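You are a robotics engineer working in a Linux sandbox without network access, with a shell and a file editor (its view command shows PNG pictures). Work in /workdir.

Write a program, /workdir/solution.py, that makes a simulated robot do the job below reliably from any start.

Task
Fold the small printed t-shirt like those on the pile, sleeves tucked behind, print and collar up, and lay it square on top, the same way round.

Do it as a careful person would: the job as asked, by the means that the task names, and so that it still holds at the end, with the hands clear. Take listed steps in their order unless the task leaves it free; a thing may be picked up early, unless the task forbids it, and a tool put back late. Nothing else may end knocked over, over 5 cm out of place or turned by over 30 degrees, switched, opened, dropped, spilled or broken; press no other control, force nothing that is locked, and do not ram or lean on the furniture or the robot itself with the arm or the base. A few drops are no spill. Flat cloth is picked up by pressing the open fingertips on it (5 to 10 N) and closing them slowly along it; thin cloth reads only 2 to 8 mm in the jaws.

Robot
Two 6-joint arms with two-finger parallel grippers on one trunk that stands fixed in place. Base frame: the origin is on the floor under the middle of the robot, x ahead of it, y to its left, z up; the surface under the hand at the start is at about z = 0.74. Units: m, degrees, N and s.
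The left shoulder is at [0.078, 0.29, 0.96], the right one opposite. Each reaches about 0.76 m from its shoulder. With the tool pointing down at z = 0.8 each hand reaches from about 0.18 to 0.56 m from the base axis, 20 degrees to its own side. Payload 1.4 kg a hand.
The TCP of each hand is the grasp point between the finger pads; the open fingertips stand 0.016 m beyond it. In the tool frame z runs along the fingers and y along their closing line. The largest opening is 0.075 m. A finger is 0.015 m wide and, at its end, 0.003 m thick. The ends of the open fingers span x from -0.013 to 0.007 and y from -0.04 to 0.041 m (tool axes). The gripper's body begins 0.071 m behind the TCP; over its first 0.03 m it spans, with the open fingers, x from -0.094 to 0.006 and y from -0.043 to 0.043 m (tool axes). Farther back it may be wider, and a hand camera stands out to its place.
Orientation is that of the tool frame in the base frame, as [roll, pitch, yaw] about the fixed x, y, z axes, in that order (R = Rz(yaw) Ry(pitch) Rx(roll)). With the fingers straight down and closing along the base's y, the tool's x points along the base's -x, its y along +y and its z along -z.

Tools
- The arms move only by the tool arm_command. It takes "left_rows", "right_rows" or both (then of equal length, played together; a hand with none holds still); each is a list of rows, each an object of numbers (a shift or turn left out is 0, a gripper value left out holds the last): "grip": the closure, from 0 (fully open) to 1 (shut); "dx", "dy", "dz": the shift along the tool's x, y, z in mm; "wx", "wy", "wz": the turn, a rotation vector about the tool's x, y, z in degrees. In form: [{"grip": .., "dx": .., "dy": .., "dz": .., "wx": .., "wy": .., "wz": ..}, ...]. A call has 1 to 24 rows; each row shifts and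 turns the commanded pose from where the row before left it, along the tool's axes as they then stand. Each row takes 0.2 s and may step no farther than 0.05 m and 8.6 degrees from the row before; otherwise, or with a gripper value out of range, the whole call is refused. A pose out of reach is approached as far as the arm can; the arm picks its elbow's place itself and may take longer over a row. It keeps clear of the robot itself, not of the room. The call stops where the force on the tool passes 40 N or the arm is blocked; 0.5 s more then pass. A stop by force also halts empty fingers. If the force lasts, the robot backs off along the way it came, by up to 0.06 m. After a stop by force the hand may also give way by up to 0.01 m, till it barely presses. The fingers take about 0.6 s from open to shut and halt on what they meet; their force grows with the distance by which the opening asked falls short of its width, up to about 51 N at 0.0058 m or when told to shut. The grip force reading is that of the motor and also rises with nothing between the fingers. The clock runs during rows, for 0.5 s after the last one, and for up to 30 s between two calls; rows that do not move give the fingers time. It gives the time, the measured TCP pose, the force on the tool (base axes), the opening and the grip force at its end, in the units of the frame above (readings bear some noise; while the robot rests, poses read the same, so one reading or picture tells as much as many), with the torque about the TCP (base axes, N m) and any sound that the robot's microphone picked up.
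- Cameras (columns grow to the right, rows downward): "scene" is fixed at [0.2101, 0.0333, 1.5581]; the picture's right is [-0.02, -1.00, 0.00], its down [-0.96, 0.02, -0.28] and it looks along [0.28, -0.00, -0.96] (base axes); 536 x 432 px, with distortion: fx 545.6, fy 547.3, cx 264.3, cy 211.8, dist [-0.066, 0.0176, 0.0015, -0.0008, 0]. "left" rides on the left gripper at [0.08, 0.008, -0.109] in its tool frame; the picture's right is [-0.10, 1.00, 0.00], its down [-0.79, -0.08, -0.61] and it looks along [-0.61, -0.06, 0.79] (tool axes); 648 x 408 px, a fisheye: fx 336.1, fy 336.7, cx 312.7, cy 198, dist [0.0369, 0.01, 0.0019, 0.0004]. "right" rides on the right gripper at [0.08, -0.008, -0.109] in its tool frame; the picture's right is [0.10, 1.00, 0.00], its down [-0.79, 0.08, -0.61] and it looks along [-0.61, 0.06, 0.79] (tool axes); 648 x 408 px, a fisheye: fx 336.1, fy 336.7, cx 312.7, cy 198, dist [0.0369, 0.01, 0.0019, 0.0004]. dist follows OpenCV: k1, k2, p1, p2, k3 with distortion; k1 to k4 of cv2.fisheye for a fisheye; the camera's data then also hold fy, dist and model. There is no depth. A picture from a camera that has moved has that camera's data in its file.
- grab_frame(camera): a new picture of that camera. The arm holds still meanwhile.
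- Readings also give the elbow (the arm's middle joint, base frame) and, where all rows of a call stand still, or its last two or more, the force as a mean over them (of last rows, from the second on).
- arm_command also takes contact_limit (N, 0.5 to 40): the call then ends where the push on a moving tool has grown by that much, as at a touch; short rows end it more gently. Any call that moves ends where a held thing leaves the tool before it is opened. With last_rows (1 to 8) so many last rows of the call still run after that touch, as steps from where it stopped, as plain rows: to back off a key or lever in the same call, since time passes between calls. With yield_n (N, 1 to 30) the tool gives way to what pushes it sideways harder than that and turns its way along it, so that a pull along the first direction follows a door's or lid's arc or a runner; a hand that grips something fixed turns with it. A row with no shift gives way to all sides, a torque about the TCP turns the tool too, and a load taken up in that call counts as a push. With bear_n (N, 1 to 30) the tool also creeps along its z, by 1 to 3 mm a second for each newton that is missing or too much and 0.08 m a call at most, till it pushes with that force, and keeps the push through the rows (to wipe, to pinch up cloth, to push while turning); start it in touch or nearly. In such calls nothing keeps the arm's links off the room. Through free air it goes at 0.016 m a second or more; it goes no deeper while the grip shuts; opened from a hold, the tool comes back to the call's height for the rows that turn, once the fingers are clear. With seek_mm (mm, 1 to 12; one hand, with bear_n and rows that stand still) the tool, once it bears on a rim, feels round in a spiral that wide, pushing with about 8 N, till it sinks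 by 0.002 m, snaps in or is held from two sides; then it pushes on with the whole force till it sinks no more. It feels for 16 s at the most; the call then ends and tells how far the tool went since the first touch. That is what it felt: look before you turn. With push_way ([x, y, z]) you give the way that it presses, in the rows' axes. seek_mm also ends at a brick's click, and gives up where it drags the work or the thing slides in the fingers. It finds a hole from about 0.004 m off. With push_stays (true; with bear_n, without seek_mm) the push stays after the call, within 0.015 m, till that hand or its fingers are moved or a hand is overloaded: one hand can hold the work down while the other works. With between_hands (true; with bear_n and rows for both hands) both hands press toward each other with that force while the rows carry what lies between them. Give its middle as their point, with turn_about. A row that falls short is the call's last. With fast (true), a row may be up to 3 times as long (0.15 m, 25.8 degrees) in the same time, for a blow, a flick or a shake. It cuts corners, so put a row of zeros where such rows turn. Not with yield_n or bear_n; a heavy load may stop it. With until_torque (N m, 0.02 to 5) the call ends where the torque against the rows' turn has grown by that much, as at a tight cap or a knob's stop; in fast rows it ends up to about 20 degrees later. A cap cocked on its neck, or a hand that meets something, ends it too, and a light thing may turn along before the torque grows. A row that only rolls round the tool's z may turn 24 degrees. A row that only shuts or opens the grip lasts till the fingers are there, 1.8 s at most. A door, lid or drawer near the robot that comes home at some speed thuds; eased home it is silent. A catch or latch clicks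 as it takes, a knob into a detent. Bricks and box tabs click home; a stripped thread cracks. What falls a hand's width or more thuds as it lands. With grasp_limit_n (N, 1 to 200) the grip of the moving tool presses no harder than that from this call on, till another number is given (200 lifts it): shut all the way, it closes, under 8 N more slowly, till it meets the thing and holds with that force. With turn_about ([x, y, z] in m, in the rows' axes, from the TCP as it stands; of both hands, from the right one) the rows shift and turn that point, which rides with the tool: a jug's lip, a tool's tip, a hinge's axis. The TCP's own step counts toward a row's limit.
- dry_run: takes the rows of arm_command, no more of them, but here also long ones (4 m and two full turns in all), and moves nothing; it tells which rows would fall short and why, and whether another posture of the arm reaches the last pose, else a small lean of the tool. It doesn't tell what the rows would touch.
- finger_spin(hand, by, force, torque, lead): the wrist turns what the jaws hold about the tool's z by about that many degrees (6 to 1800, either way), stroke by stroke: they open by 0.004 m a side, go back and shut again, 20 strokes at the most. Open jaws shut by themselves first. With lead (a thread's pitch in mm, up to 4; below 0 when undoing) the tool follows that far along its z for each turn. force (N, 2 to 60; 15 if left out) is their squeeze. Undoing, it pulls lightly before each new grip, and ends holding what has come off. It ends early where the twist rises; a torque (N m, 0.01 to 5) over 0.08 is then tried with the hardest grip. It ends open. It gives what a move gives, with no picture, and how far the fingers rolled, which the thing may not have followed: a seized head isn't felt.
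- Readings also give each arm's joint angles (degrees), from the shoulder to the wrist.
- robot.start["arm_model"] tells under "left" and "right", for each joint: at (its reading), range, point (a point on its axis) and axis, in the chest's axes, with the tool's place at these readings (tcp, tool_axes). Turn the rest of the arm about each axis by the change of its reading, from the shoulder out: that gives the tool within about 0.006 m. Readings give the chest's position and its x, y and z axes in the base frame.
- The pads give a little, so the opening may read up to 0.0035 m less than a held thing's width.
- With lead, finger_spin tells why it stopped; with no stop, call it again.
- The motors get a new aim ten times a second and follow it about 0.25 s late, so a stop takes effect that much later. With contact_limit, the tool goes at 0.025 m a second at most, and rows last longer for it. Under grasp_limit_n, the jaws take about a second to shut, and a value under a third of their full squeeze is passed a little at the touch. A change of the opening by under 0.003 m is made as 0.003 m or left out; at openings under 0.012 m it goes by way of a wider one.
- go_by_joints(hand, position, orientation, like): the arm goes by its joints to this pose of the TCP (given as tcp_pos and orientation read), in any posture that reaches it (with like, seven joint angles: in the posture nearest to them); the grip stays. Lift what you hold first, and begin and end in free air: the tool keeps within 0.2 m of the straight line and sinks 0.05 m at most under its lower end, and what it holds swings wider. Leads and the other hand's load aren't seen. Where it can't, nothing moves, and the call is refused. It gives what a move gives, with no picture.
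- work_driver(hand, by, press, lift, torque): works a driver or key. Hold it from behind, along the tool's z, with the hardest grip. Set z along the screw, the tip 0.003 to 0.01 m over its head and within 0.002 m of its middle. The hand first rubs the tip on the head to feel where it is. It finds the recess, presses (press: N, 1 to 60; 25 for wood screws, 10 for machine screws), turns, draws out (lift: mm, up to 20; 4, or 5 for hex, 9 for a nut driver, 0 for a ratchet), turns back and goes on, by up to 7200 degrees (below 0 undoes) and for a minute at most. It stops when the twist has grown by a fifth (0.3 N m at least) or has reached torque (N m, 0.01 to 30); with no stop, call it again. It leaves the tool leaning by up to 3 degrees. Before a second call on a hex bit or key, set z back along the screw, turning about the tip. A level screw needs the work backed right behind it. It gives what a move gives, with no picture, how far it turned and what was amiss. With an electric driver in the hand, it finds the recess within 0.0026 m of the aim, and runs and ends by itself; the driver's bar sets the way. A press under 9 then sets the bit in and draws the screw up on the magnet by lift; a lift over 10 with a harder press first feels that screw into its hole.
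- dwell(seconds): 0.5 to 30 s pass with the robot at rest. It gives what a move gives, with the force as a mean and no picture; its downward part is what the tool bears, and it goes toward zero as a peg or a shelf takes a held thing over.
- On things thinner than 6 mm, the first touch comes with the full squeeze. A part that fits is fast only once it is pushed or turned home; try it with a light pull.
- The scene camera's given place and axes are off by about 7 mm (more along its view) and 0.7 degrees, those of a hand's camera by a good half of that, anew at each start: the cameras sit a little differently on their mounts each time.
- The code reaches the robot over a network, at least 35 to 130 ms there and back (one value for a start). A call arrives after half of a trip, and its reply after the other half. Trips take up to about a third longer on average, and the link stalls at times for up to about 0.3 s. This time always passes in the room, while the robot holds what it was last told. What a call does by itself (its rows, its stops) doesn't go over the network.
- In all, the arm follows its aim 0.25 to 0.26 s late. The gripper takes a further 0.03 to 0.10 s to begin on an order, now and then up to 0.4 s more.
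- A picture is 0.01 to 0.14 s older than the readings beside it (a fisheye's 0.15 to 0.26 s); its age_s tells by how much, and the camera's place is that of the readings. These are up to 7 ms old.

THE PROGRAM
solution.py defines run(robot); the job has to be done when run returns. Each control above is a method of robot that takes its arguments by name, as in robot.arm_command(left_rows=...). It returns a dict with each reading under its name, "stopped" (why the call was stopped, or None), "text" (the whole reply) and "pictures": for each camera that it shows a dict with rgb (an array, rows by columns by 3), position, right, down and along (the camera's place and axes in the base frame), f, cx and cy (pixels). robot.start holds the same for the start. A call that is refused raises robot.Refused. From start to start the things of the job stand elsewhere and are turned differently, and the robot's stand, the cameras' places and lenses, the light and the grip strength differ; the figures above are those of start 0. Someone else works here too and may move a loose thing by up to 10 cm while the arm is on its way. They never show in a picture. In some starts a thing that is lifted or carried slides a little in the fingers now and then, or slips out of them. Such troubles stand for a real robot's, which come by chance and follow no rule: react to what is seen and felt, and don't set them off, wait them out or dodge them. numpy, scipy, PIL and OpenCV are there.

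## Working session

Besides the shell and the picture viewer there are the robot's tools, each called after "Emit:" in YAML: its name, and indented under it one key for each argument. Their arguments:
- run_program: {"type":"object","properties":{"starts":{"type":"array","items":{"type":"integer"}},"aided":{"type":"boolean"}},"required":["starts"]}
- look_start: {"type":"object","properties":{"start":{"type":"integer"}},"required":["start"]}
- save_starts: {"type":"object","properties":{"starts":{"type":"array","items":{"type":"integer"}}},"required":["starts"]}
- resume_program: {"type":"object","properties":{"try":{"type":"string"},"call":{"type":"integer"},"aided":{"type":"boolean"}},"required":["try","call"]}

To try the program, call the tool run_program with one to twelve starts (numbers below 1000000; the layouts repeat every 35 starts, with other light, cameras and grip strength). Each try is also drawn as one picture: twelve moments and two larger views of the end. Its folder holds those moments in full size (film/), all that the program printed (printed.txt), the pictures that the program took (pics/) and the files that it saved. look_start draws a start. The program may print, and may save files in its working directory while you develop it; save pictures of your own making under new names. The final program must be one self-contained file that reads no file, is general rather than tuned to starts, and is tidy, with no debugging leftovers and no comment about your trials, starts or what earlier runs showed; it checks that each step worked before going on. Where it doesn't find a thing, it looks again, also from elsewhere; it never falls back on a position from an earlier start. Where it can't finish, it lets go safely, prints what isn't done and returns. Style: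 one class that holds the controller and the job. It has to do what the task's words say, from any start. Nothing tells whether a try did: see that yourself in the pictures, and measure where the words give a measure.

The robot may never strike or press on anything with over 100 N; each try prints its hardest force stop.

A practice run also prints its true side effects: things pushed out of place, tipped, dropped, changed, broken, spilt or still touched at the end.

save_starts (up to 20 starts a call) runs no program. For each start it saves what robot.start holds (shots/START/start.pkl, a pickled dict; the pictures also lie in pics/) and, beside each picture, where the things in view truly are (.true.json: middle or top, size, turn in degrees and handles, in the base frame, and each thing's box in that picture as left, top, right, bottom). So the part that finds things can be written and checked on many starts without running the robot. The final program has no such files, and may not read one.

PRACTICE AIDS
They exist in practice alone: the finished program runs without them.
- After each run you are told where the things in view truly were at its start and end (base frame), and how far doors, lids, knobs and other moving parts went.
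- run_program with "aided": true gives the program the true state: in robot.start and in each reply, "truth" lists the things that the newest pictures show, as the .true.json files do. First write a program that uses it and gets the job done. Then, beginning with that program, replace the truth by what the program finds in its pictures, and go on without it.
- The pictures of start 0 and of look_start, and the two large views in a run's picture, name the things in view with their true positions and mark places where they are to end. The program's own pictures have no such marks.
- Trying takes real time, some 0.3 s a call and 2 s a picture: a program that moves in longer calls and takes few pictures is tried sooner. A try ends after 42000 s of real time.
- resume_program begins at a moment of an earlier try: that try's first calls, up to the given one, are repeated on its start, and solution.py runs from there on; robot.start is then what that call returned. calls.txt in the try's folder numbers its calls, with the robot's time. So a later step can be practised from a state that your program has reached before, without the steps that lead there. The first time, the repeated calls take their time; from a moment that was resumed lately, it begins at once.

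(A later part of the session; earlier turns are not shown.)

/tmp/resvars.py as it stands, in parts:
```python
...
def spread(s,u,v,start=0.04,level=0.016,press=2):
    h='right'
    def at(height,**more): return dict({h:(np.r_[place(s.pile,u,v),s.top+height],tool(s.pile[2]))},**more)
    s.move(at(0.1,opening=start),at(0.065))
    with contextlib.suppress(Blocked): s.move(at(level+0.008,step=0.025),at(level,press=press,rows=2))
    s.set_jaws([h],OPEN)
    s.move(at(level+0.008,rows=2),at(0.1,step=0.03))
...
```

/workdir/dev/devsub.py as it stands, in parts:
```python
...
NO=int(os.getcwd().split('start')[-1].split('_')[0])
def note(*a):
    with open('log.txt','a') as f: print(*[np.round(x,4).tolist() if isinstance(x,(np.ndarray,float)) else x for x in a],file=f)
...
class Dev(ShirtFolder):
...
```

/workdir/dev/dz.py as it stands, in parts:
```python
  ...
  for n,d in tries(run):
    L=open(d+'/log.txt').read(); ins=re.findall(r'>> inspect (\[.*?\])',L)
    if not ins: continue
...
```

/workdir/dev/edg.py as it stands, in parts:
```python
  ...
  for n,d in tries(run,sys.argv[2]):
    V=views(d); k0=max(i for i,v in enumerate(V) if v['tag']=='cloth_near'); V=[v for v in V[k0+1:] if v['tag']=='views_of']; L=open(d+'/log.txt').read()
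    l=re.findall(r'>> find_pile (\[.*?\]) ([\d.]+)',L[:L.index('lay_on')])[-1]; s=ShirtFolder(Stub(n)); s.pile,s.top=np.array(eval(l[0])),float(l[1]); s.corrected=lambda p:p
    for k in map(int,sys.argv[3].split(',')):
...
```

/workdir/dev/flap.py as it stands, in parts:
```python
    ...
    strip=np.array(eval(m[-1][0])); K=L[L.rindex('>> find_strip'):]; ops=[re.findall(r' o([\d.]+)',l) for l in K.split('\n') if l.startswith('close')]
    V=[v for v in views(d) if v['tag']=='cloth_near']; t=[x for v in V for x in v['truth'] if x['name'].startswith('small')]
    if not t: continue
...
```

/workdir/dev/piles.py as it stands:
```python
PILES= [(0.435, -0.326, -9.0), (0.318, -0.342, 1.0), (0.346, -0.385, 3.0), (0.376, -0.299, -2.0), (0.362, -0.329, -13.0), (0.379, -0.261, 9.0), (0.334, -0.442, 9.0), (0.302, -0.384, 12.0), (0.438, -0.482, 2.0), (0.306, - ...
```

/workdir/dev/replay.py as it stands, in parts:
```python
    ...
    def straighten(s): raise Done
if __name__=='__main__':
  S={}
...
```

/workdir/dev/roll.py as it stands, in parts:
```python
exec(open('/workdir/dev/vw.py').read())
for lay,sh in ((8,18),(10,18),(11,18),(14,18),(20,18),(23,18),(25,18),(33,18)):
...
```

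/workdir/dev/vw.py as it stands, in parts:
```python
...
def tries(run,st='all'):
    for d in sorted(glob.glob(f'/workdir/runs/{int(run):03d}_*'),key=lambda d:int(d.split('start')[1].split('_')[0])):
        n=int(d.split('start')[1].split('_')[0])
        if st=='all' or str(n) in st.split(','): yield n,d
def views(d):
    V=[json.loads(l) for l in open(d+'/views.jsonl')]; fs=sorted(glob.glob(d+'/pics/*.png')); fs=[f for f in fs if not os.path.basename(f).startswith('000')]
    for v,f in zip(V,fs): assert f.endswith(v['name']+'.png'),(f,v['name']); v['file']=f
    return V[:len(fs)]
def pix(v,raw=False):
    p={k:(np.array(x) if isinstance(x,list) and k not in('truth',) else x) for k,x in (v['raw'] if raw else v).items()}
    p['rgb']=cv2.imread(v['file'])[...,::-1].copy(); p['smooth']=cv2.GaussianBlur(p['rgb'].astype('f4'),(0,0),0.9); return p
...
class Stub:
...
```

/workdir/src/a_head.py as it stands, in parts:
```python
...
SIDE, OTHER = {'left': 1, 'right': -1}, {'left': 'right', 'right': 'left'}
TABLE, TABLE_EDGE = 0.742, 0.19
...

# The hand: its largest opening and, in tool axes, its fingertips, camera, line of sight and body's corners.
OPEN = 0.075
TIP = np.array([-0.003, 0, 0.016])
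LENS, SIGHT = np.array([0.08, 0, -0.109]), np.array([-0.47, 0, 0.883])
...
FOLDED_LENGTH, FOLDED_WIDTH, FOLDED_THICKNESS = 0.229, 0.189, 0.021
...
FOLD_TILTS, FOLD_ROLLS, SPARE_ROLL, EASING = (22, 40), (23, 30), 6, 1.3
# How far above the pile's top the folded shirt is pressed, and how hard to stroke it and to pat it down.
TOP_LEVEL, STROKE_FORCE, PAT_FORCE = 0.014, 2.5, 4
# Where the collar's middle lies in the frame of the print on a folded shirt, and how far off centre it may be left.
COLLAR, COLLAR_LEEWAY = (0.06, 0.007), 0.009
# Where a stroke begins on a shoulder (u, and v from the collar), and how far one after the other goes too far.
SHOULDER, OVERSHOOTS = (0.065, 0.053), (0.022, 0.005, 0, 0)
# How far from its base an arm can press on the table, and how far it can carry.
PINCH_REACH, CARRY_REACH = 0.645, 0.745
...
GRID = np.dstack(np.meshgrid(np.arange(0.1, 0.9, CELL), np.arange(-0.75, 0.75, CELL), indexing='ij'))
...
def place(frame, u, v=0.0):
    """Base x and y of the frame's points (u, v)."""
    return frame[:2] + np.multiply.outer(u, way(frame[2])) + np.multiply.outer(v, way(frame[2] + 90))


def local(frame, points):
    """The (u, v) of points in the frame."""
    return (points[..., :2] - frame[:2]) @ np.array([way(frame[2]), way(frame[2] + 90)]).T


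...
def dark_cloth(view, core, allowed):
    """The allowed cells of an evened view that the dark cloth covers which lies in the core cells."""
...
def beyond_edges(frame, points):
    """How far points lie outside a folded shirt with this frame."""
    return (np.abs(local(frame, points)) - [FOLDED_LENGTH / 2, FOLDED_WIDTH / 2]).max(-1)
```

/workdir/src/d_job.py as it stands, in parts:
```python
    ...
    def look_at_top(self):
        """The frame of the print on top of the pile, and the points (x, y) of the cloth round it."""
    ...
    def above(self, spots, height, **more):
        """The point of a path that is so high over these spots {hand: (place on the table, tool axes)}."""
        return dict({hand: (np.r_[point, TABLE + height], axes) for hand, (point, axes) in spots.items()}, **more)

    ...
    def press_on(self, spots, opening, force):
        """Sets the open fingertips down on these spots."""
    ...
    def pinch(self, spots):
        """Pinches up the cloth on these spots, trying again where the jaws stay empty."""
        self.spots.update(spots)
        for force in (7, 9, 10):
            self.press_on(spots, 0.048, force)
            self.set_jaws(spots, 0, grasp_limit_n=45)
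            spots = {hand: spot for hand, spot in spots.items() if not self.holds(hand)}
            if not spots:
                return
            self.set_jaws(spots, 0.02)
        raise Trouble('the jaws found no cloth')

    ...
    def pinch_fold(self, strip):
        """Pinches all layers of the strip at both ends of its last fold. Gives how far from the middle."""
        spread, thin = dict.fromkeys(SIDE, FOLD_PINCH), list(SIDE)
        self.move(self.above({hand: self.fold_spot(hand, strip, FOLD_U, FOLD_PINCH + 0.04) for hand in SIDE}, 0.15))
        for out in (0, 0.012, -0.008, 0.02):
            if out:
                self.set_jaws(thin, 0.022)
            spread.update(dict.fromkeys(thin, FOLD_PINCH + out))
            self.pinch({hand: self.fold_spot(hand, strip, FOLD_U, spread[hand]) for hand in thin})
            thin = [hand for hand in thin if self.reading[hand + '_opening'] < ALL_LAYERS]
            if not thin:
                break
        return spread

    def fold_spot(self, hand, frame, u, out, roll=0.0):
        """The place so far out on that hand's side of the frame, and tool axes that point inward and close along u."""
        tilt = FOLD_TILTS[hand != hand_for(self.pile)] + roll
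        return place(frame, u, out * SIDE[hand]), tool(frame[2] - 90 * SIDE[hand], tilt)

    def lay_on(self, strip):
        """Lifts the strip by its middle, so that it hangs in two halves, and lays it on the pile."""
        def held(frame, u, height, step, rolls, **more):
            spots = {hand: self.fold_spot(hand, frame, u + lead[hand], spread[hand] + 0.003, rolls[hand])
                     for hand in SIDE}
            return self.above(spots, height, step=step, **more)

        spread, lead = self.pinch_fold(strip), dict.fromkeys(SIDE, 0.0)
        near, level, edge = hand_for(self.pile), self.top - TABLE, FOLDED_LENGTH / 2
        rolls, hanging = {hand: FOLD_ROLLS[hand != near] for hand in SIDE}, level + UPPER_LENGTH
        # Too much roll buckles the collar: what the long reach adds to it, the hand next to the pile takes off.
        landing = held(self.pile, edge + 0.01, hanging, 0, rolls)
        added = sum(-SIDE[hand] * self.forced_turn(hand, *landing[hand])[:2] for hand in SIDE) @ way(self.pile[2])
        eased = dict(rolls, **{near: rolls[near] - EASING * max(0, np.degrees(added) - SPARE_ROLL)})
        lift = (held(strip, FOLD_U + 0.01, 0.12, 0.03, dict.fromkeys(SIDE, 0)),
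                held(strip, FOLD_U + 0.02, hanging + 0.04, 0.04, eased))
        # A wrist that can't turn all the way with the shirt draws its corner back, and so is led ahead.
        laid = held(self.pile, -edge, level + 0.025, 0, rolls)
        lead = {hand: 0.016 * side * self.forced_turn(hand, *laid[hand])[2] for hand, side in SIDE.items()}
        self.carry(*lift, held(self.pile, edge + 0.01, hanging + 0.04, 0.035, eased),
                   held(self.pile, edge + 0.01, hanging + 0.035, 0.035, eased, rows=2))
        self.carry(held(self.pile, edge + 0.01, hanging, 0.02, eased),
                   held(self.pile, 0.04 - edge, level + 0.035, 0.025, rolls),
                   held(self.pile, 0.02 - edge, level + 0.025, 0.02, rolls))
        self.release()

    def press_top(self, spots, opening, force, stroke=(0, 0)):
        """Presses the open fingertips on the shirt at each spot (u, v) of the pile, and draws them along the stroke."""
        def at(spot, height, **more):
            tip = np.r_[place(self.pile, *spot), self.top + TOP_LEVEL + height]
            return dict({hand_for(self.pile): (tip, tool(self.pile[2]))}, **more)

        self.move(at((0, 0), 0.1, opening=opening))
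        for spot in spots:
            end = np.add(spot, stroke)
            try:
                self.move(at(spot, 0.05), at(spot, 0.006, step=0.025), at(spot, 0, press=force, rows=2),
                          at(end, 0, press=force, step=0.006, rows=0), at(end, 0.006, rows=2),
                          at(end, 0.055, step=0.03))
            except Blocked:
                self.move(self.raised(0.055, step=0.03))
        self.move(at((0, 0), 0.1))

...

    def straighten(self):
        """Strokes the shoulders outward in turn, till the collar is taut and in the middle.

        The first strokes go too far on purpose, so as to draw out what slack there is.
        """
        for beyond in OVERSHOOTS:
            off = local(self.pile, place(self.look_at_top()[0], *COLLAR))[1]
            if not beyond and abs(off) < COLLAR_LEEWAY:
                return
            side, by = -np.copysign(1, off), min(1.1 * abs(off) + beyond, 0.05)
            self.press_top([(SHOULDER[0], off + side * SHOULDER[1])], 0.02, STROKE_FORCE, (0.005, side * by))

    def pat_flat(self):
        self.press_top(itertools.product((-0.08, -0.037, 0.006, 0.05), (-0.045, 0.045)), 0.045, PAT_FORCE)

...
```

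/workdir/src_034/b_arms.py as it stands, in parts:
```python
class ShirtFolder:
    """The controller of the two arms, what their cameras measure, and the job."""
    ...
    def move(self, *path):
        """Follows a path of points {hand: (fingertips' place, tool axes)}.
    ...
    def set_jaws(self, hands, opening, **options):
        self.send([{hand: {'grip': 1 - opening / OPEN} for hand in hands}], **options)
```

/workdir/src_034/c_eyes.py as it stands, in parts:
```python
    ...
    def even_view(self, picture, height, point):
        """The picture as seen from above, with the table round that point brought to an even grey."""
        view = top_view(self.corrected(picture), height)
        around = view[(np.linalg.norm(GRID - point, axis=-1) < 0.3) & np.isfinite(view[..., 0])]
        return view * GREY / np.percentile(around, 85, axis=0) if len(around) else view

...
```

View /workdir/dev/sheet.png

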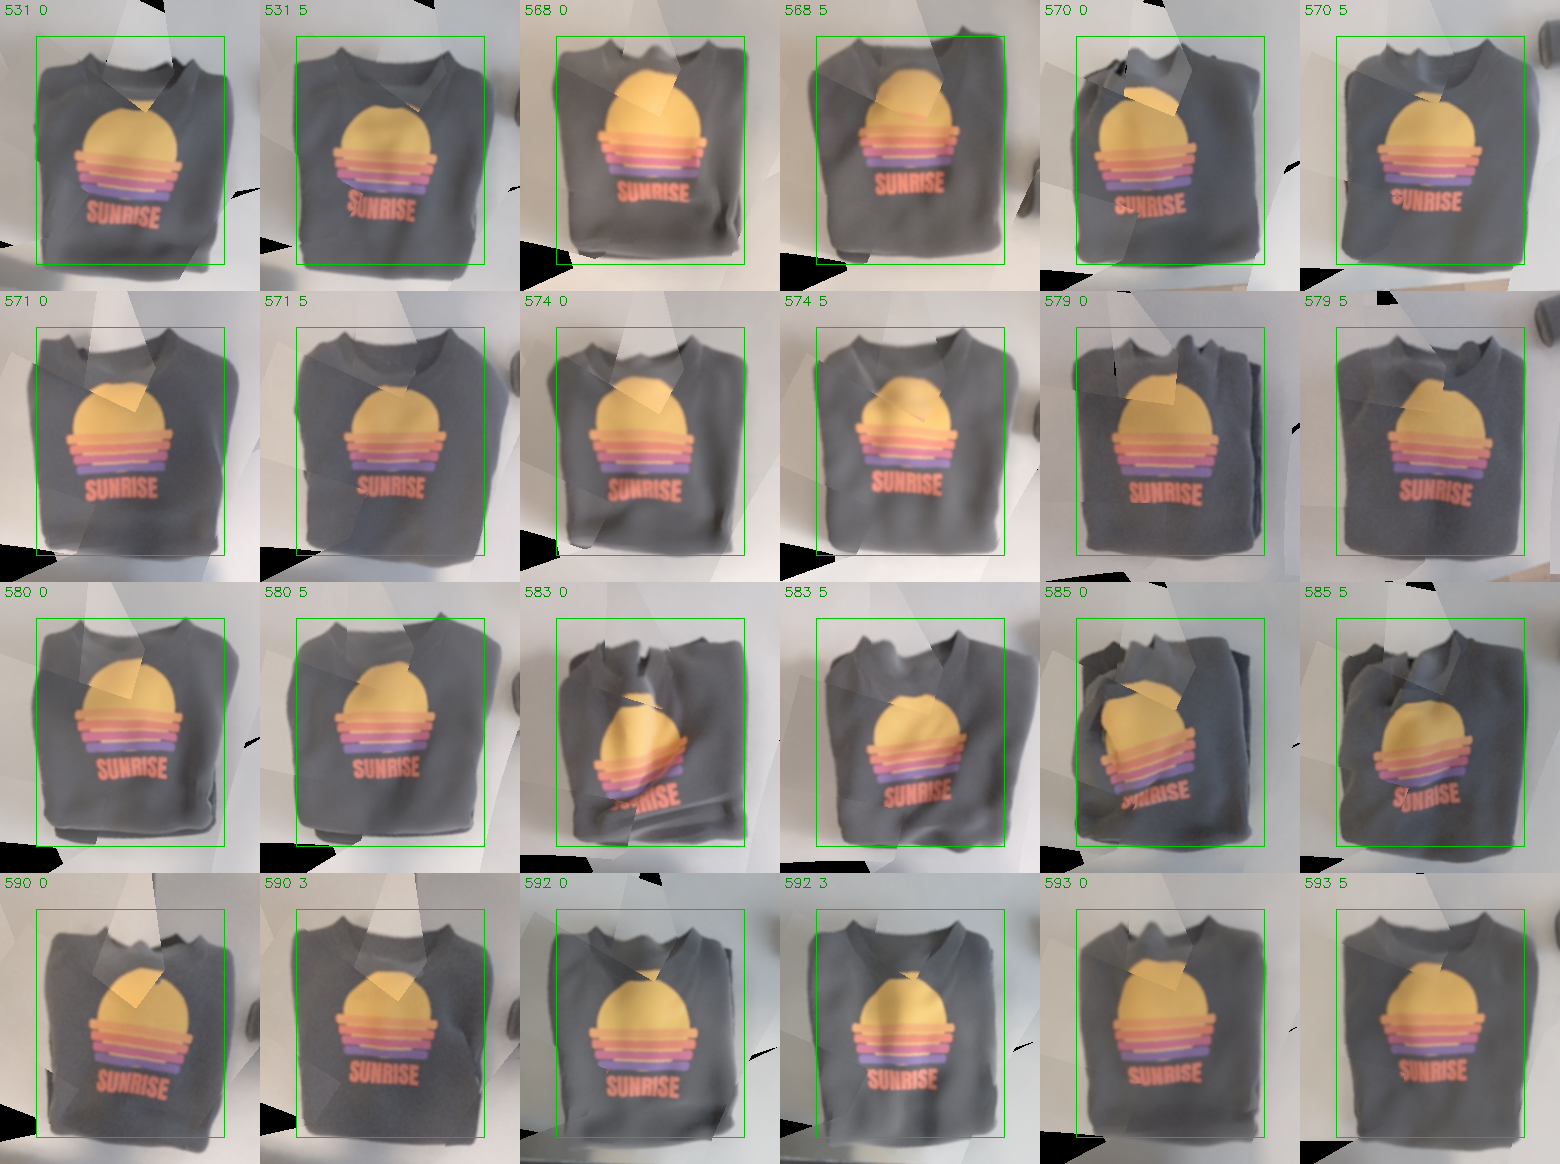

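```bash
cd /workdir && for n in 568 570 574 579 590 592 593; do echo $n; grep HANG runs/038_start$n/log.txt | cut -c1-170; done; grep -E "^(lay_on|close|carry|hang)" runs/038_start579/log.txt | tail -8 | cut -c1-140
```

```text
568
HANG a dz 2 mid (5 -3 -97) neck (59 -14 -198) own (-23 16 -216) (8 -5 -194) (23 1 -153) (0 -3 -157) top 13 wide 69 -87
HANG b dz 2 mid (3 2 -92) neck (51 10 -196) own (-29 26 -206) (9 0 -193) (15 8 -150) (-9 0 -150) top 14 wide 75 -78
HANG c dz 2 mid (4 2 -92) neck (54 11 -195) own (-27 26 -206) (11 1 -193) (17 9 -150) (-8 0 -150) top 14 wide 75 -75
HANG droop dz 6 mid (3 1 -96) neck (55 7 -199) own (-27 24 -211) (12 0 -196) (17 7 -153) (-7 0 -154) top 11 wide 69 -78
570
HANG a dz 5 mid (7 -8 -91) neck (49 44 -184) own (19 0 -205) (17 -31 -194) (46 21 -154) (-8 -22 -124) top 17 wide 42 -90
HANG b dz 5 mid (6 -8 -92) neck (45 44 -185) own (16 -3 -205) (18 -31 -194) (42 21 -155) (-8 -22 -124) top 17 wide 42 -90
HANG c dz 5 mid (5 -9 -92) neck (42 44 -186) own (12 -4 -206) (15 -31 -195) (39 20 -156) (-10 -22 -124) top 16 wide 42 -90
HANG droop dz 1 mid (3 -10 -91) neck (41 41 -187) own (9 -7 -206) (13 -35 -193) (36 18 -156) (-11 -25 -123) top 16 wide 42 -91
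574
HANG a dz 1 mid (3 -3 -87) neck (36 22 -182) own (-11 10 -208) (21 -13 -190) (21 6 -147) (-4 -8 -127) top 17 wide 55 -82
HANG b dz 1 mid (3 -2 -87) neck (36 24 -182) own (-9 11 -207) (20 -11 -190) (22 7 -147) (-3 -7 -127) top 17 wide 55 -70
HANG c dz 1 mid (3 -3 -87) neck (36 24 -182) own (-10 12 -207) (19 -11 -190) (21 7 -147) (-4 -7 -126) top 17 wide 56 -83
HANG droop dz -8 mid (5 -9 -88) neck (50 9 -183) own (-18 -2 -212) (30 -19 -186) (30 0 -148) (1 -12 -126) top 18 wide 67 -79
579
HANG a dz 3 mid (1 0 -92) neck (57 2 -188) own (-32 -3 -191) (12 -17 -203) (-14 1 -128) (31 -18 -161) top 18 wide 78 -77
HANG b dz 3 mid (1 0 -92) neck (58 3 -188) own (-30 -2 -191) (13 -16 -203) (-14 2 -128) (31 -16 -161) top 18 wide 78 -77
HANG c dz 3 mid (2 0 -92) neck (60 4 -188) own (-29 -2 -191) (15 -17 -203) (-13 2 -128) (32 -16 -161) top 18 wide 78 -77
HANG droop dz -9 mid (2 -4 -92) neck (72 -21 -181) own (-31 -15 -196) (21 -22 -197) (-13 -5 -128) (33 -23 -167) top 23 wide 78 -77
590
HANG a dz 5 mid (2 -7 -94) neck (44 3 -193) own (-38 -18 -190) (-1 -54 -214) (1 0 -108) (-4 -9 -160) top 13 wide 60 -76
HANG b dz 5 mid (8 -5 -95) neck (55 10 -191) own (-27 -14 -193) (14 -57 -215) (7 0 -109) (5 -6 -160) top 12 wide 61 -77
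HANG c dz 5 mid (6 -5 -95) neck (52 8 -192) own (-31 -15 -192) (9 -56 -215) (6 0 -109) (1 -7 -160) top 12 wide 61 -78
HANG droop dz 4 mid (7 -7 -93) neck (55 3 -190) own (-28 -20 -191) (11 -59 -213) (7 -1 -108) (4 -11 -160) top 14 wide 61 -76
592
HANG a dz 15 mid (1 0 -92) neck (32 6 -193) own (-27 35 -202) (1 -56 -217) (-15 12 -96) (-2 -2 -154) top 15 wide 81 -84
HANG b dz 15 mid (1 0 -92) neck (32 6 -193) own (-26 36 -202) (2 -56 -217) (-15 12 -96) (-2 -1 -154) top 15 wide 82 -84
HANG c dz 15 mid (2 0 -92) neck (33 6 -193) own (-25 36 -203) (3 -57 -217) (-14 12 -97) (-1 -1 -155) top 15 wide 81 -84
HANG droop dz 3 mid (4 -6 -92) neck (42 -11 -192) own (-22 25 -207) (6 -64 -212) (-12 5 -99) (5 -12 -156) top 15 wide 72 -88
593
HANG a dz 6 mid (0 -4 -93) neck (53 16 -197) own (-32 8 -205) (18 -7 -179) (23 11 -160) (9 7 -125) top 18 wide 67 -76
HANG b dz 6 mid (1 -3 -93) neck (55 15 -196) own (-27 7 -205) (19 -9 -179) (24 10 -160) (10 6 -125) top 18 wide 67 -76
HANG c dz 6 mid (1 -4 -93) neck (55 15 -196) own (-26 6 -205) (20 -9 -178) (24 10 -159) (10 6 -125) top 18 wide 67 -77
HANG droop dz 3 mid (2 -5 -93) neck (57 12 -196) own (-24 3 -206) (21 -11 -178) (25 8 -160) (11 4 -125) top 18 wide 67 -87
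close      t=94.1 r=889 n1 | 0.292 -0.083 0.750 e(3 -1 -2) Fz1 o3.1 | 0.666 -0.087 0.747 e(-1 3 0) Fz8 o3.2
close      t=115.1 r=1424 n1 | 0.263 0.032 0.741 e(2 -3 -1) Fz12 o2.9 | 0.623 -0.081 0.746 e(2 2 -1) Fz10 o3.2
close      t=176.3 r=2278 n1 | 0.434 -0.030 0.746 e(-5 -1 -1) Fz10 o5.5 | 0.411 -0.124 0.746 e(1 -1 1) Fz12 o5.5
lay_on     t=179.6 r=2531 n11 | 0.454 -0.034 1.063 e(-87 229 -4) Fz-2 o5.2 | 0.422 -0.129 1.052 e(-90 234 -15) Fz-2 o5.5
lay_on     t=182.4 r=2647 n11 | 0.530 -0.270 1.070 e(-11 -7 3) Fz0 o5.1 | 0.504 -0.358 1.067 e(-8 5 0) Fz0 o5.3
lay_on     t=186.2 r=2958 n4 | 0.531 -0.271 1.058 e(-10 -8 -3) Fz1 o5.1 | 0.504 -0.358 1.067 e(-8 5 -5) Fz-2 o5.3
lay_on     t=188.6 r=3148 n8 | 0.439 -0.239 0.917 e(109 -36 90) Fz-1 o5.1 | 0.417 -0.331 0.931 e(116 -28 102) Fz-1 o5.3
lay_on     t=190.8 r=3347 n8 | 0.338 -0.212 0.834 e(8 -9 7) Fz1 o5.1 | 0.309 -0.300 0.830 e(7 2 1) Fz-1 o5.3
```

```bash
cd /workdir && cat > dev/edg2.py <<'E'
exec(open('/workdir/dev/vw.py').read())
import multiprocessing as mp
def one(a):
    run,n,d=a; out=[]
    V=views(d); k0=max(i for i,v in enumerate(V) if v['tag']=='cloth_near'); V=[v for v in V[k0+1:] if v['tag']=='views_of']; L=open(d+'/log.txt').read()
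    l=re.findall(r'>> find_pile (\[.*?\]) ([\d.]+)',L[:L.index('lay_on')])[-1]; s=ShirtFolder(Stub(n)); s.pile,s.top=np.array(eval(l[0])),float(l[1]); s.corrected=lambda p:p
    K=len(re.findall('>> inspect',L[:L.rindex('press_top')]))+1
    for k in range(K):
        G=V[3*k:3*k+3]; s.views_of=lambda *a:[pix(v) for v in G]; mark,pts=s.look_at_top(); u,v=1000*local(s.pile,pts).T; band=(u>43)&(u<87)
        T=[x for g in G for x in g['truth']]; t=[x for x in T if x['name'].startswith('small')][-1]; C=1000*local(s.pile,np.array(t['corners'])); C=C[C[:,0]>0]
        P=[x for x in T if x['name'].startswith('folded') and x['centre'][2]>0.785][-1]; pv=1000*local(s.pile,np.array(P['centre']))[1]
        per=[]
        for g in G:
            W=s.even_view(pix(g),s.top+FOLDED_THICKNESS,s.pile[:2]); W=np.where(np.isnan(W),0,W)
            uu,vv=1000*local(s.pile,GRID[dark_cloth(W,beyond_edges(s.pile,GRID)<-0.01,(GRID[...,0]>TABLE_EDGE+0.04)&(beyond_edges(s.pile,GRID)<0.04))]).T; b=(uu>43)&(uu<87); per+=[vv[b].max(initial=0),vv[b].min(initial=0)]
        out.append([int(run),n,k,v[band].max(),v[band].min(),C[:,1].max(),C[:,1].min(),1000*local(s.pile,place(mark,*COLLAR))[1],1000*local(s.pile,np.array(t['neck']))[1],pv,1000*(s.top-0.802),*per])
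    return out
if __name__=='__main__':
    with mp.Pool(2) as p: R=np.array(sum(p.map(one,[(r,n,d) for r in sys.argv[1:] for n,d in tries(r)]),[]))
    np.save('/tmp/edg2.npy',R)
    for r in R:
        g=[93-0.3*r[7]-r[3],93+0.3*r[7]+r[4]]
        print('%d %d %d meas %4d %4d true %4d %4d off %3d neck %3d pile %2d %2d  gap %3d %3d  views'%(*r[:11],*g),r[11:].round().astype(int))
E
python3 dev/edg2.py 37 38
```

```text
37 531 0 meas   85 -100 true   86 -104 off  -3 neck -10 pile -2  2  gap   8  -8  views [  85 -133  113 -134  134  -97]
37 531 1 meas   89  -97 true   94 -105 off   6 neck  -3 pile -2  2  gap   1  -2  views [  92 -133  113 -134  134  -94]
37 531 2 meas   88  -98 true   92 -106 off   5 neck  -5 pile -2  2  gap   2  -4  views [  90 -133  110 -134  134  -95]
37 531 3 meas   87  -99 true   93 -108 off   6 neck  -6 pile -2  2  gap   3  -4  views [  89 -131  112 -134  134  -97]
37 534 0 meas   93  -81 true   98  -87 off   0 neck  -6 pile -2  1  gap  -1  11  views [  96 -134  124 -134  134  -42]
37 534 1 meas   87  -94 true   91 -104 off  -8 neck -16 pile -2  1  gap   7  -4  views [  88 -134  124 -134  134  -91]
37 534 2 meas   91  -91 true   97  -99 off  -1 neck -13 pile -2  1  gap   1   0  views [  92 -134  124 -134  134  -89]
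37 534 3 meas   90  -93 true   95 -101 off  -2 neck -13 pile -2  1  gap   3  -1  views [  92 -134  124 -134  134  -89]
37 570 0 meas   98  -92 true   91 -108 off   6 neck  -1 pile -4  3  gap  -7   2  views [  96 -134  134 -134  134  -88]
37 570 1 meas   92  -94 true   86 -111 off   0 neck  -9 pile -4  3  gap   0  -1  views [  92 -134  134 -134  134  -93]
37 570 2 meas   92  -94 true   86 -111 off   0 neck  -9 pile -4  3  gap   0  -1  views [  92 -134  134 -134  134  -93]
37 570 3 meas   92  -92 true   87 -111 off   0 neck  -8 pile -4  3  gap   1   0  views [  92 -134  134 -134  134  -91]
37 571 0 meas  111  -84 true  126  -78 off  32 neck  34 pile  0  2  gap -28  18  views [ 105 -134  134 -134  134  -81]
37 571 1 meas  101  -96 true  111  -95 off   7 neck  11 pile  0  2  gap -10  -1  views [ 102 -134  134 -134  134  -96]
37 571 2 meas  101  -98 true  110  -96 off   6 neck  10 pile  0  2  gap -10  -3  views [ 102 -134  134 -134  134  -96]
37 571 3 meas  103  -96 true  116 -100 off  12 neck  16 pile  0  2  gap -14   0  views [ 104 -134  134 -134  134  -97]
37 574 0 meas   95  -84 true   96  -95 off   0 neck   2 pile -1  1  gap  -2   8  views [  98 -110  121 -134  134  -82]
37 574 1 meas   95  -83 true   99  -92 off   2 neck   4 pile -1  1  gap  -3  10  views [  98 -134  125 -134  134  -80]
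37 574 2 meas   94  -88 true   98  -95 off   1 neck   3 pile -1  1  gap  -1   4  views [  97 -134  125 -134  134  -86]
37 574 3 meas   95  -90 true   99 -102 off   3 neck   2 pile -1  1  gap  -4   3  views [  99 -134  125 -134  134  -88]
37 576 0 meas   94  -90 true   94  -87 off   6 neck   0 pile -2  2  gap  -3   4  views [  95 -134  134 -134  134  -89]
37 576 1 meas   85 -102 true   80 -100 off  -8 neck -14 pile -2  2  gap   9 -12  views [  85 -134  134 -134  134  -98]
37 576 2 meas   86  -99 true   83  -99 off  -6 neck -12 pile -2  2  gap   8  -8  views [  86 -134  134 -134  134  -96]
37 576 3 meas   87  -97 true   85  -98 off  -4 neck -12 pile -2  2  gap   6  -6  views [  89 -134  134 -134  134  -96]
37 579 0 meas   96  -79 true   97  -86 off   5 neck   0 pile  2  1  gap  -4  14  views [  96 -134  134 -134  134  -80]
37 579 1 meas   85  -94 true   84 -100 off  -9 neck -12 pile  2  1  gap  10  -4  views [  84 -134  134 -134  134  -95]
37 579 2 meas   93  -89 true   95  -94 off  -4 neck  -5 pile  2  1  gap   1   2  views [  92 -134  134 -134  134  -91]
37 579 3 meas   92  -90 true   99  -94 off  -8 neck  -6 pile  2  1  gap   3   0  views [  91 -134  134 -134  134  -90]
37 580 0 meas   97  -78 true   80  -85 off  28 neck  26 pile -1  0  gap -12  23  views [  94 -133  134 -134  131  -78]
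37 580 1 meas   93 -102 true   67 -109 off  -9 neck -11 pile -1  0  gap   2 -12  views [  93 -134  134 -134  113  -98]
37 580 2 meas   93 -100 true   68 -106 off  -4 neck  -9 pile -1  0  gap   0  -9  views [  95 -134  134 -134  117  -96]
37 580 3 meas   91 -100 true   67 -107 off  -9 neck -10 pile -1  0  gap   4 -10  views [  95 -134  134 -134  121  -99]
37 583 0 meas   97  -69 true  105  -60 off  12 neck  23 pile  4  0  gap  -8  27  views [  96 -134  134 -134  134  -66]
37 583 1 meas   86  -87 true   97  -88 off  -7 neck   2 pile  4  0  gap   8   3  views [  87 -134  134 -134  134  -86]
37 583 2 meas   90  -88 true  101  -87 off  -5 neck   3 pile  4  0  gap   3   3  views [  90 -134  134 -134  134  -86]
37 583 3 meas   90  -88 true  101  -85 off  -3 neck   4 pile  4  0  gap   3   3  views [  91 -134  134 -134  134  -86]
37 585 0 meas   90  -75 true  106  -79 off  29 neck  16 pile -7  1  gap  -6  26  views [  95 -133  133 -133  133  -73]
37 585 1 meas   88 -103 true   53 -118 off   2 neck   3 pile -7  1  gap   3  -9  views [  93 -133  133 -133  133 -101]
37 585 2 meas   88 -103 true   53 -116 off   3 neck   2 pile -7  1  gap   3  -9  views [  93 -133  133 -133  133 -101]
37 585 3 meas   88 -101 true   57 -116 off   7 neck   7 pile -7  1  gap   1  -5  views [  91 -133  133 -133  133 -101]
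37 590 0 meas   86  -90 true   89  -93 off -14 neck -14 pile  0  0  gap  10  -1  views [   0    0  110 -134  134  -66]
37 590 1 meas  104  -82 true  108  -77 off  18 neck  10 pile  0  0  gap -17  16  views [ 106    0  113 -134  134  -45]
37 590 2 meas   99  -89 true   98  -88 off  10 neck   0 pile  0  0  gap  -9   6  views [   0    0  114 -134  134  -84]
37 590 3 meas   98  -89 true   97  -89 off  11 neck  -1 pile  0  0  gap  -9   7  views [  99 -123  112 -134  134  -83]
37 590 4 meas  101  -89 true  108  -88 off   7 neck   1 pile  0  0  gap -10   5  views [ 102 -129  113 -134  134  -85]
37 592 0 meas   94  -93 true   97  -98 off   1 neck  -1 pile -4  0  gap  -1   0  views [  96 -134  134 -134  134  -89]
37 592 1 meas   93  -99 true  101 -103 off  -5 neck  -5 pile -4  0  gap   1  -8  views [  95 -134  128 -134  134  -97]
37 592 2 meas   95  -97 true  103 -108 off  -3 neck  -3 pile -4  0  gap  -1  -6  views [  97 -134  126 -134  134  -96]
37 592 3 meas   95  -98 true  104 -108 off  -4 neck  -2 pile -4  0  gap  -1  -6  views [  97 -134  130 -134  134  -96]
38 531 0 meas   84  -97 true   81 -102 off -12 neck -17 pile -3  1  gap  12  -8  views [  86 -133  115 -134  134  -95]
38 531 1 meas   89  -97 true   94 -105 off  -1 neck  -6 pile -3  1  gap   3  -4  views [  91 -131  111 -134  134  -93]
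38 531 2 meas   88  -97 true   94 -105 off  -1 neck  -6 pile -3  1  gap   4  -4  views [  91 -129  111 -134  134  -92]
38 531 3 meas   89 -100 true   92 -110 off   0 neck  -8 pile -3  1  gap   3  -8  views [  91 -129  111 -134  134  -99]
38 568 0 meas   93  -92 true   93  -92 off  -5 neck  -6 pile  1  1  gap   1   0  views [  93 -110  124 -134  134  -92]
38 568 1 meas  102  -80 true  106  -81 off   8 neck   8 pile  1  1  gap -11  15  views [ 104  -98  122 -134  130  -76]
38 568 2 meas   99  -86 true  102  -84 off   4 neck   4 pile  1  1  gap  -8   8  views [ 100  -98  124 -134  132  -82]
38 568 3 meas   97  -88 true  101  -89 off   0 neck   3 pile  1  1  gap  -4   4  views [ 100  -96  124 -134   96  -86]
38 570 0 meas   84  -87 true   69  -99 off  29 neck  24 pile -4  3  gap   0  14  views [  86 -134  134 -134  134  -78]
38 570 1 meas   79 -106 true   63 -118 off  -2 neck -14 pile -5  3  gap  14 -14  views [  81 -134  134 -134  134 -102]
38 570 2 meas   77 -104 true   68 -112 off   1 neck -13 pile -5  3  gap  15 -11  views [  81 -134  134 -134  134 -100]
38 570 3 meas   77 -100 true   59 -117 off  -3 neck -14 pile -4  3  gap  16  -8  views [  81 -134  134 -134  134  -94]
38 571 0 meas   94 -101 true   87 -103 off  14 neck  13 pile  0  2  gap  -6  -3  views [  93 -133  133 -133  133  -97]
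38 571 1 meas   88 -103 true   70 -103 off  -6 neck  -7 pile  0  2  gap   6 -12  views [  39 -131  133 -133  133  -95]
38 571 2 meas   88 -103 true   88 -108 off   0 neck  -5 pile  0  2  gap   4 -10  views [  89 -129  133 -133  133  -97]
38 571 3 meas   88 -103 true   87 -107 off  -3 neck  -6 pile  0  2  gap   5 -11  views [  87 -131  133 -133  133  -97]
38 574 0 meas   94  -91 true   89 -100 off   7 neck   4 pile -2  1  gap  -4   3  views [  93 -108  124 -134  134  -89]
38 574 1 meas   79  -98 true   72 -109 off -20 neck -16 pile -2  1  gap  19 -11  views [  43 -134  124 -134  134  -87]
38 574 2 meas   91  -97 true   79 -108 off   2 neck  -1 pile -2  1  gap   0  -3  views [  90 -134  124 -134  134  -89]
38 574 3 meas   90  -99 true   85 -109 off  -2 neck  -3 pile -2  1  gap   3  -6  views [  51 -132  124 -134  134  -95]
38 579 0 meas   96  -76 true  101  -72 off   6 neck  -2 pile  2  1  gap  -5  18  views [  95 -134  134 -134  134  -74]
38 579 1 meas   85  -88 true   88  -89 off -12 neck -19 pile  1  1  gap  10   1  views [  84 -134  134 -134  134  -89]
38 579 2 meas   95  -86 true   98  -89 off  -3 neck  -9 pile  1  1  gap  -1   5  views [  94 -134  134 -134  134  -87]
38 579 3 meas   92  -87 true  102  -90 off  -7 neck -12 pile  1  1  gap   2   3  views [  92 -134  134 -134  134  -88]
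38 580 0 meas   88  -98 true   79 -112 off  -3 neck  -9 pile -2  0  gap   5  -7  views [  87 -134  134 -134  134  -89]
38 580 1 meas   97 -101 true   85 -111 off   7 neck   4 pile -2  0  gap  -6  -6  views [  97 -134  134 -134  126 -100]
38 580 2 meas   96 -102 true   81 -116 off   4 neck   1 pile -2  0  gap  -5  -7  views [  97 -134  134 -134  122 -102]
38 580 3 meas   93 -102 true   89 -116 off   0 neck   0 pile -2  0  gap   0  -9  views [  95 -134  134 -134  130 -102]
38 583 0 meas   88  -88 true   68  -82 off  25 neck  17 pile  4  0  gap  -3  12  views [  91 -134  134 -134  134  -82]
38 583 1 meas   85 -114 true   57 -120 off   8 neck  13 pile  4  0  gap   5 -19  views [  87 -134  134 -134  134 -110]
38 583 2 meas   82 -114 true   52 -118 off   4 neck  10 pile  4  0  gap   9 -20  views [  83 -134  134 -134  134 -110]
38 583 3 meas   83 -112 true   55 -117 off   7 neck  11 pile  4  0  gap   7 -17  views [  87 -134  134 -134  134 -107]
38 585 0 meas   79  -70 true   68  -68 off  30 neck  16 pile -7  2  gap   4  31  views [  83 -134  134 -134  134  -69]
38 585 1 meas   79 -100 true   45 -110 off   6 neck  -5 pile -7  2  gap  11  -5  views [  82 -134  134 -134  134  -97]
38 585 2 meas   77 -100 true   45 -113 off   2 neck  -5 pile -7  2  gap  14  -6  views [  82 -134  134 -134  134  -99]
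38 585 3 meas   79  -98 true   49 -109 off   0 neck  -6 pile -7  2  gap  13  -5  views [  82 -134  134 -134  134  -97]
38 590 0 meas   81  -96 true   80 -103 off -19 neck -20 pile  0  0  gap  17  -9  views [   0    0  112 -134    0    0]
38 590 1 meas   98  -89 true  106  -90 off  14 neck   4 pile  0  0  gap  -9   7  views [ 101 -130  114 -134    0    0]
38 590 2 meas   94  -96 true   95  -93 off   6 neck  -6 pile  0  0  gap  -3  -2  views [  97 -130  112 -134    0    0]
38 590 3 meas   94  -96 true  103 -100 off   3 neck  -4 pile  0  0  gap  -2  -2  views [  98 -130  112 -134  134  -92]
38 592 0 meas   90  -78 true   89  -77 off   0 neck  -2 pile -4  0  gap   2  14  views [  90 -134  134 -134  134  -50]
38 592 1 meas  101  -74 true   98  -70 off  14 neck   8 pile -4  0  gap -13  23  views [  82 -134  128 -134  134  -68]
38 592 2 meas   94  -79 true   94  -82 off   8 neck  -3 pile -4  0  gap  -3  15  views [  71 -134  126 -134  134  -54]
38 592 3 meas   94  -80 true   94  -81 off   0 neck  -2 pile -4  0  gap  -1  12  views [  56 -134  126 -134  134  -78]
38 593 0 meas   86  -90 true   95  -84 off  11 neck  12 pile  1  3  gap   3   6  views [  87 -134  134 -134  134  -88]
38 593 1 meas   81 -101 true   90  -99 off  -2 neck   0 pile  1  3  gap  11  -9  views [  82 -134  134 -134  134 -100]
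38 593 2 meas   85 -100 true   89  -98 off   2 neck   1 pile  1  3  gap   6  -6  views [  86 -134  134 -134  134 -100]
38 593 3 meas   83 -102 true   86  -98 off   0 neck   1 pile  1  3  gap   8  -8  views [  84 -134  134 -134  134 -100]
```

```bash
cd /workdir && python3 - <<'E'
import re
def sub(f,a,b):
    s=open(f).read(); assert s.count(a)==1,(a,s.count(a)); open(f,'w').write(s.replace(a,b))
h,j='src/a_head.py','src/d_job.py'
sub(h,"""# Where the collar's middle lies in the frame of the print on a folded shirt, and how far off centre it may be left.
COLLAR, COLLAR_LEEWAY = (0.06, 0.007), 0.009
# Where a stroke begins on a shoulder (u, and v from the collar), and how far one after the other goes too far.
SHOULDER, OVERSHOOTS = (0.065, 0.053), (0.022, 0.005, 0, 0)
""","""# Where the collar's middle lies in the frame of the print on a folded shirt.
COLLAR = (0.06, 0.004)
# Where a stroke begins on a shoulder (u, and v from the collar), how far from the middle that shoulder's
# edge should show, how much less will do, and how far the fingers go for each metre that the edge is to move.
SHOULDER, SHOULDER_EDGE, EDGE_LEEWAY, STROKE_GAIN = (0.065, 0.053), 0.092, 0.006, 1.7
""")
sub(h,"""# How far above the pile's top the folded""","""# How much lower a side that was tucked first is held by the arm that reaches across, and the other side higher.
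DROOP = 0.005
# How far above the pile's top the folded""")
sub(h,"""OPEN = 0.075
""","""OPEN, PINCH_OPENING = 0.075, 0.048
""")
sub(h,"# The hand: its largest opening and, in tool axes, its fingertips, camera, line of sight and body's corners.",
      "# The hand: its largest opening and that before a pinch; in tool axes its fingertips, camera, sight and body's corners.")
sub(j,"self.press_on(spots, 0.048, force)","self.press_on(spots, PINCH_OPENING, force)")
sub(j,"""        for out in (0, 0.012, -0.008, 0.02):
            if out:
                self.set_jaws(thin, 0.022)
""","""        for out in (0, -0.008, 0.012):
            if out:
                # Jaws that open while they press smooth out what they had gathered.
                self.set_jaws(thin, PINCH_OPENING)
""")
sub(j,"""            spots = {hand: self.fold_spot(hand, frame, u + lead[hand], spread[hand] + 0.003, rolls[hand])
                     for hand in SIDE}
            return self.above(spots, height, step=step, **more)
""","""            point = dict(more, step=step)
            for hand in SIDE:
                spot = self.fold_spot(hand, frame, u + lead[hand], spread[hand] + 0.003, rolls[hand])
                point.update(self.above({hand: spot}, height + (droop if hand == near else -droop)))
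            return point
""")
sub(j,"""        # Too much roll buckles the collar""","""        droop = DROOP * (self.far != near)
        # Too much roll buckles the collar""")
s=open(j).read(); a=s.index("    def straighten(self):"); b=s.index("    def pat_flat(self):")
open(j,'w').write(s[:a]+'''    def straighten(self):
        """Strokes the shoulders outward to the pile's edges, which draws the collar taut and toward the middle."""
        for _ in range(4):
            mark, points = self.look_at_top()
            collar, (u, v) = local(self.pile, place(mark, *COLLAR))[1], local(self.pile, points).T
            across = v[np.abs(u - SHOULDER[0]) < 0.022]
            gap, side = max((SHOULDER_EDGE - 0.3 * side * collar - (side * across).max(initial=0), side)
                            for side in SIDE.values())
            if gap < EDGE_LEEWAY:
                return
            stroke = (0.005, side * min(STROKE_GAIN * gap, 0.04))
            self.press_top([(SHOULDER[0], collar + side * SHOULDER[1])], 0.02, STROKE_FORCE, stroke)

'''+s[b:])
E
awk 'length>120{print FILENAME": "FNR}' src/*.py
cat > dev/v9.py <<'E'
# forces one re-pinch on some starts
FORCE={570:'left',574:'left',579:'right',592:'left'}
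_pinch=Dev.pinch
def pinch(s,spots):
    _pinch(s,spots)
    if sys._getframe(1).f_code.co_name=='pinch_fold' and NO in FORCE:
        s.reading=dict(s.reading,**{FORCE.pop(NO)+'_opening':0.0039}); note('FORCED re-pinch')
Dev.pinch=pinch
_carry=Dev.carry
VARS={}
E
dev/build.sh dev/v9.py && sed -i 's/D.look_at_top=lambda s:(list(s.views_of(s.pile,s.top+0.02)),setattr(s,.mark.,s.pile),(s.pile,s.pile\[None,:2\]))\[2\]/D.look_at_top=lambda s:(list(s.views_of(s.pile,s.top+0.02)),setattr(s,"mark",s.pile),(s.pile,m.place(s.pile,np.array([0.06,0.06]),np.array([0.09,-0.07]))))[2]/' dev/fake.py && python3 dev/fake.py 6 8 25 32 22 2>&1 | cut -c1-300
```

```text
The shirt lies folded on the pile.
The shirt lies folded on the pile.
The shirt lies folded on the pile.
The shirt lies folded on the pile.
The shirt lies folded on the pile.
6 cpu 9 sim 300.5 slide0,40; lay_on@142 body4; slide0,-46
8 cpu 9 sim 309.7 slide0,175; slide0,-181
25 cpu 9 sim 313.1 pull68; slide0,55; slide0,-61
32 cpu 5 sim 241.7 lay_on@122 body-0; release@127 body2
22 cpu 7 sim 318.9 pull77; slide-47,94; slide47,-100
```

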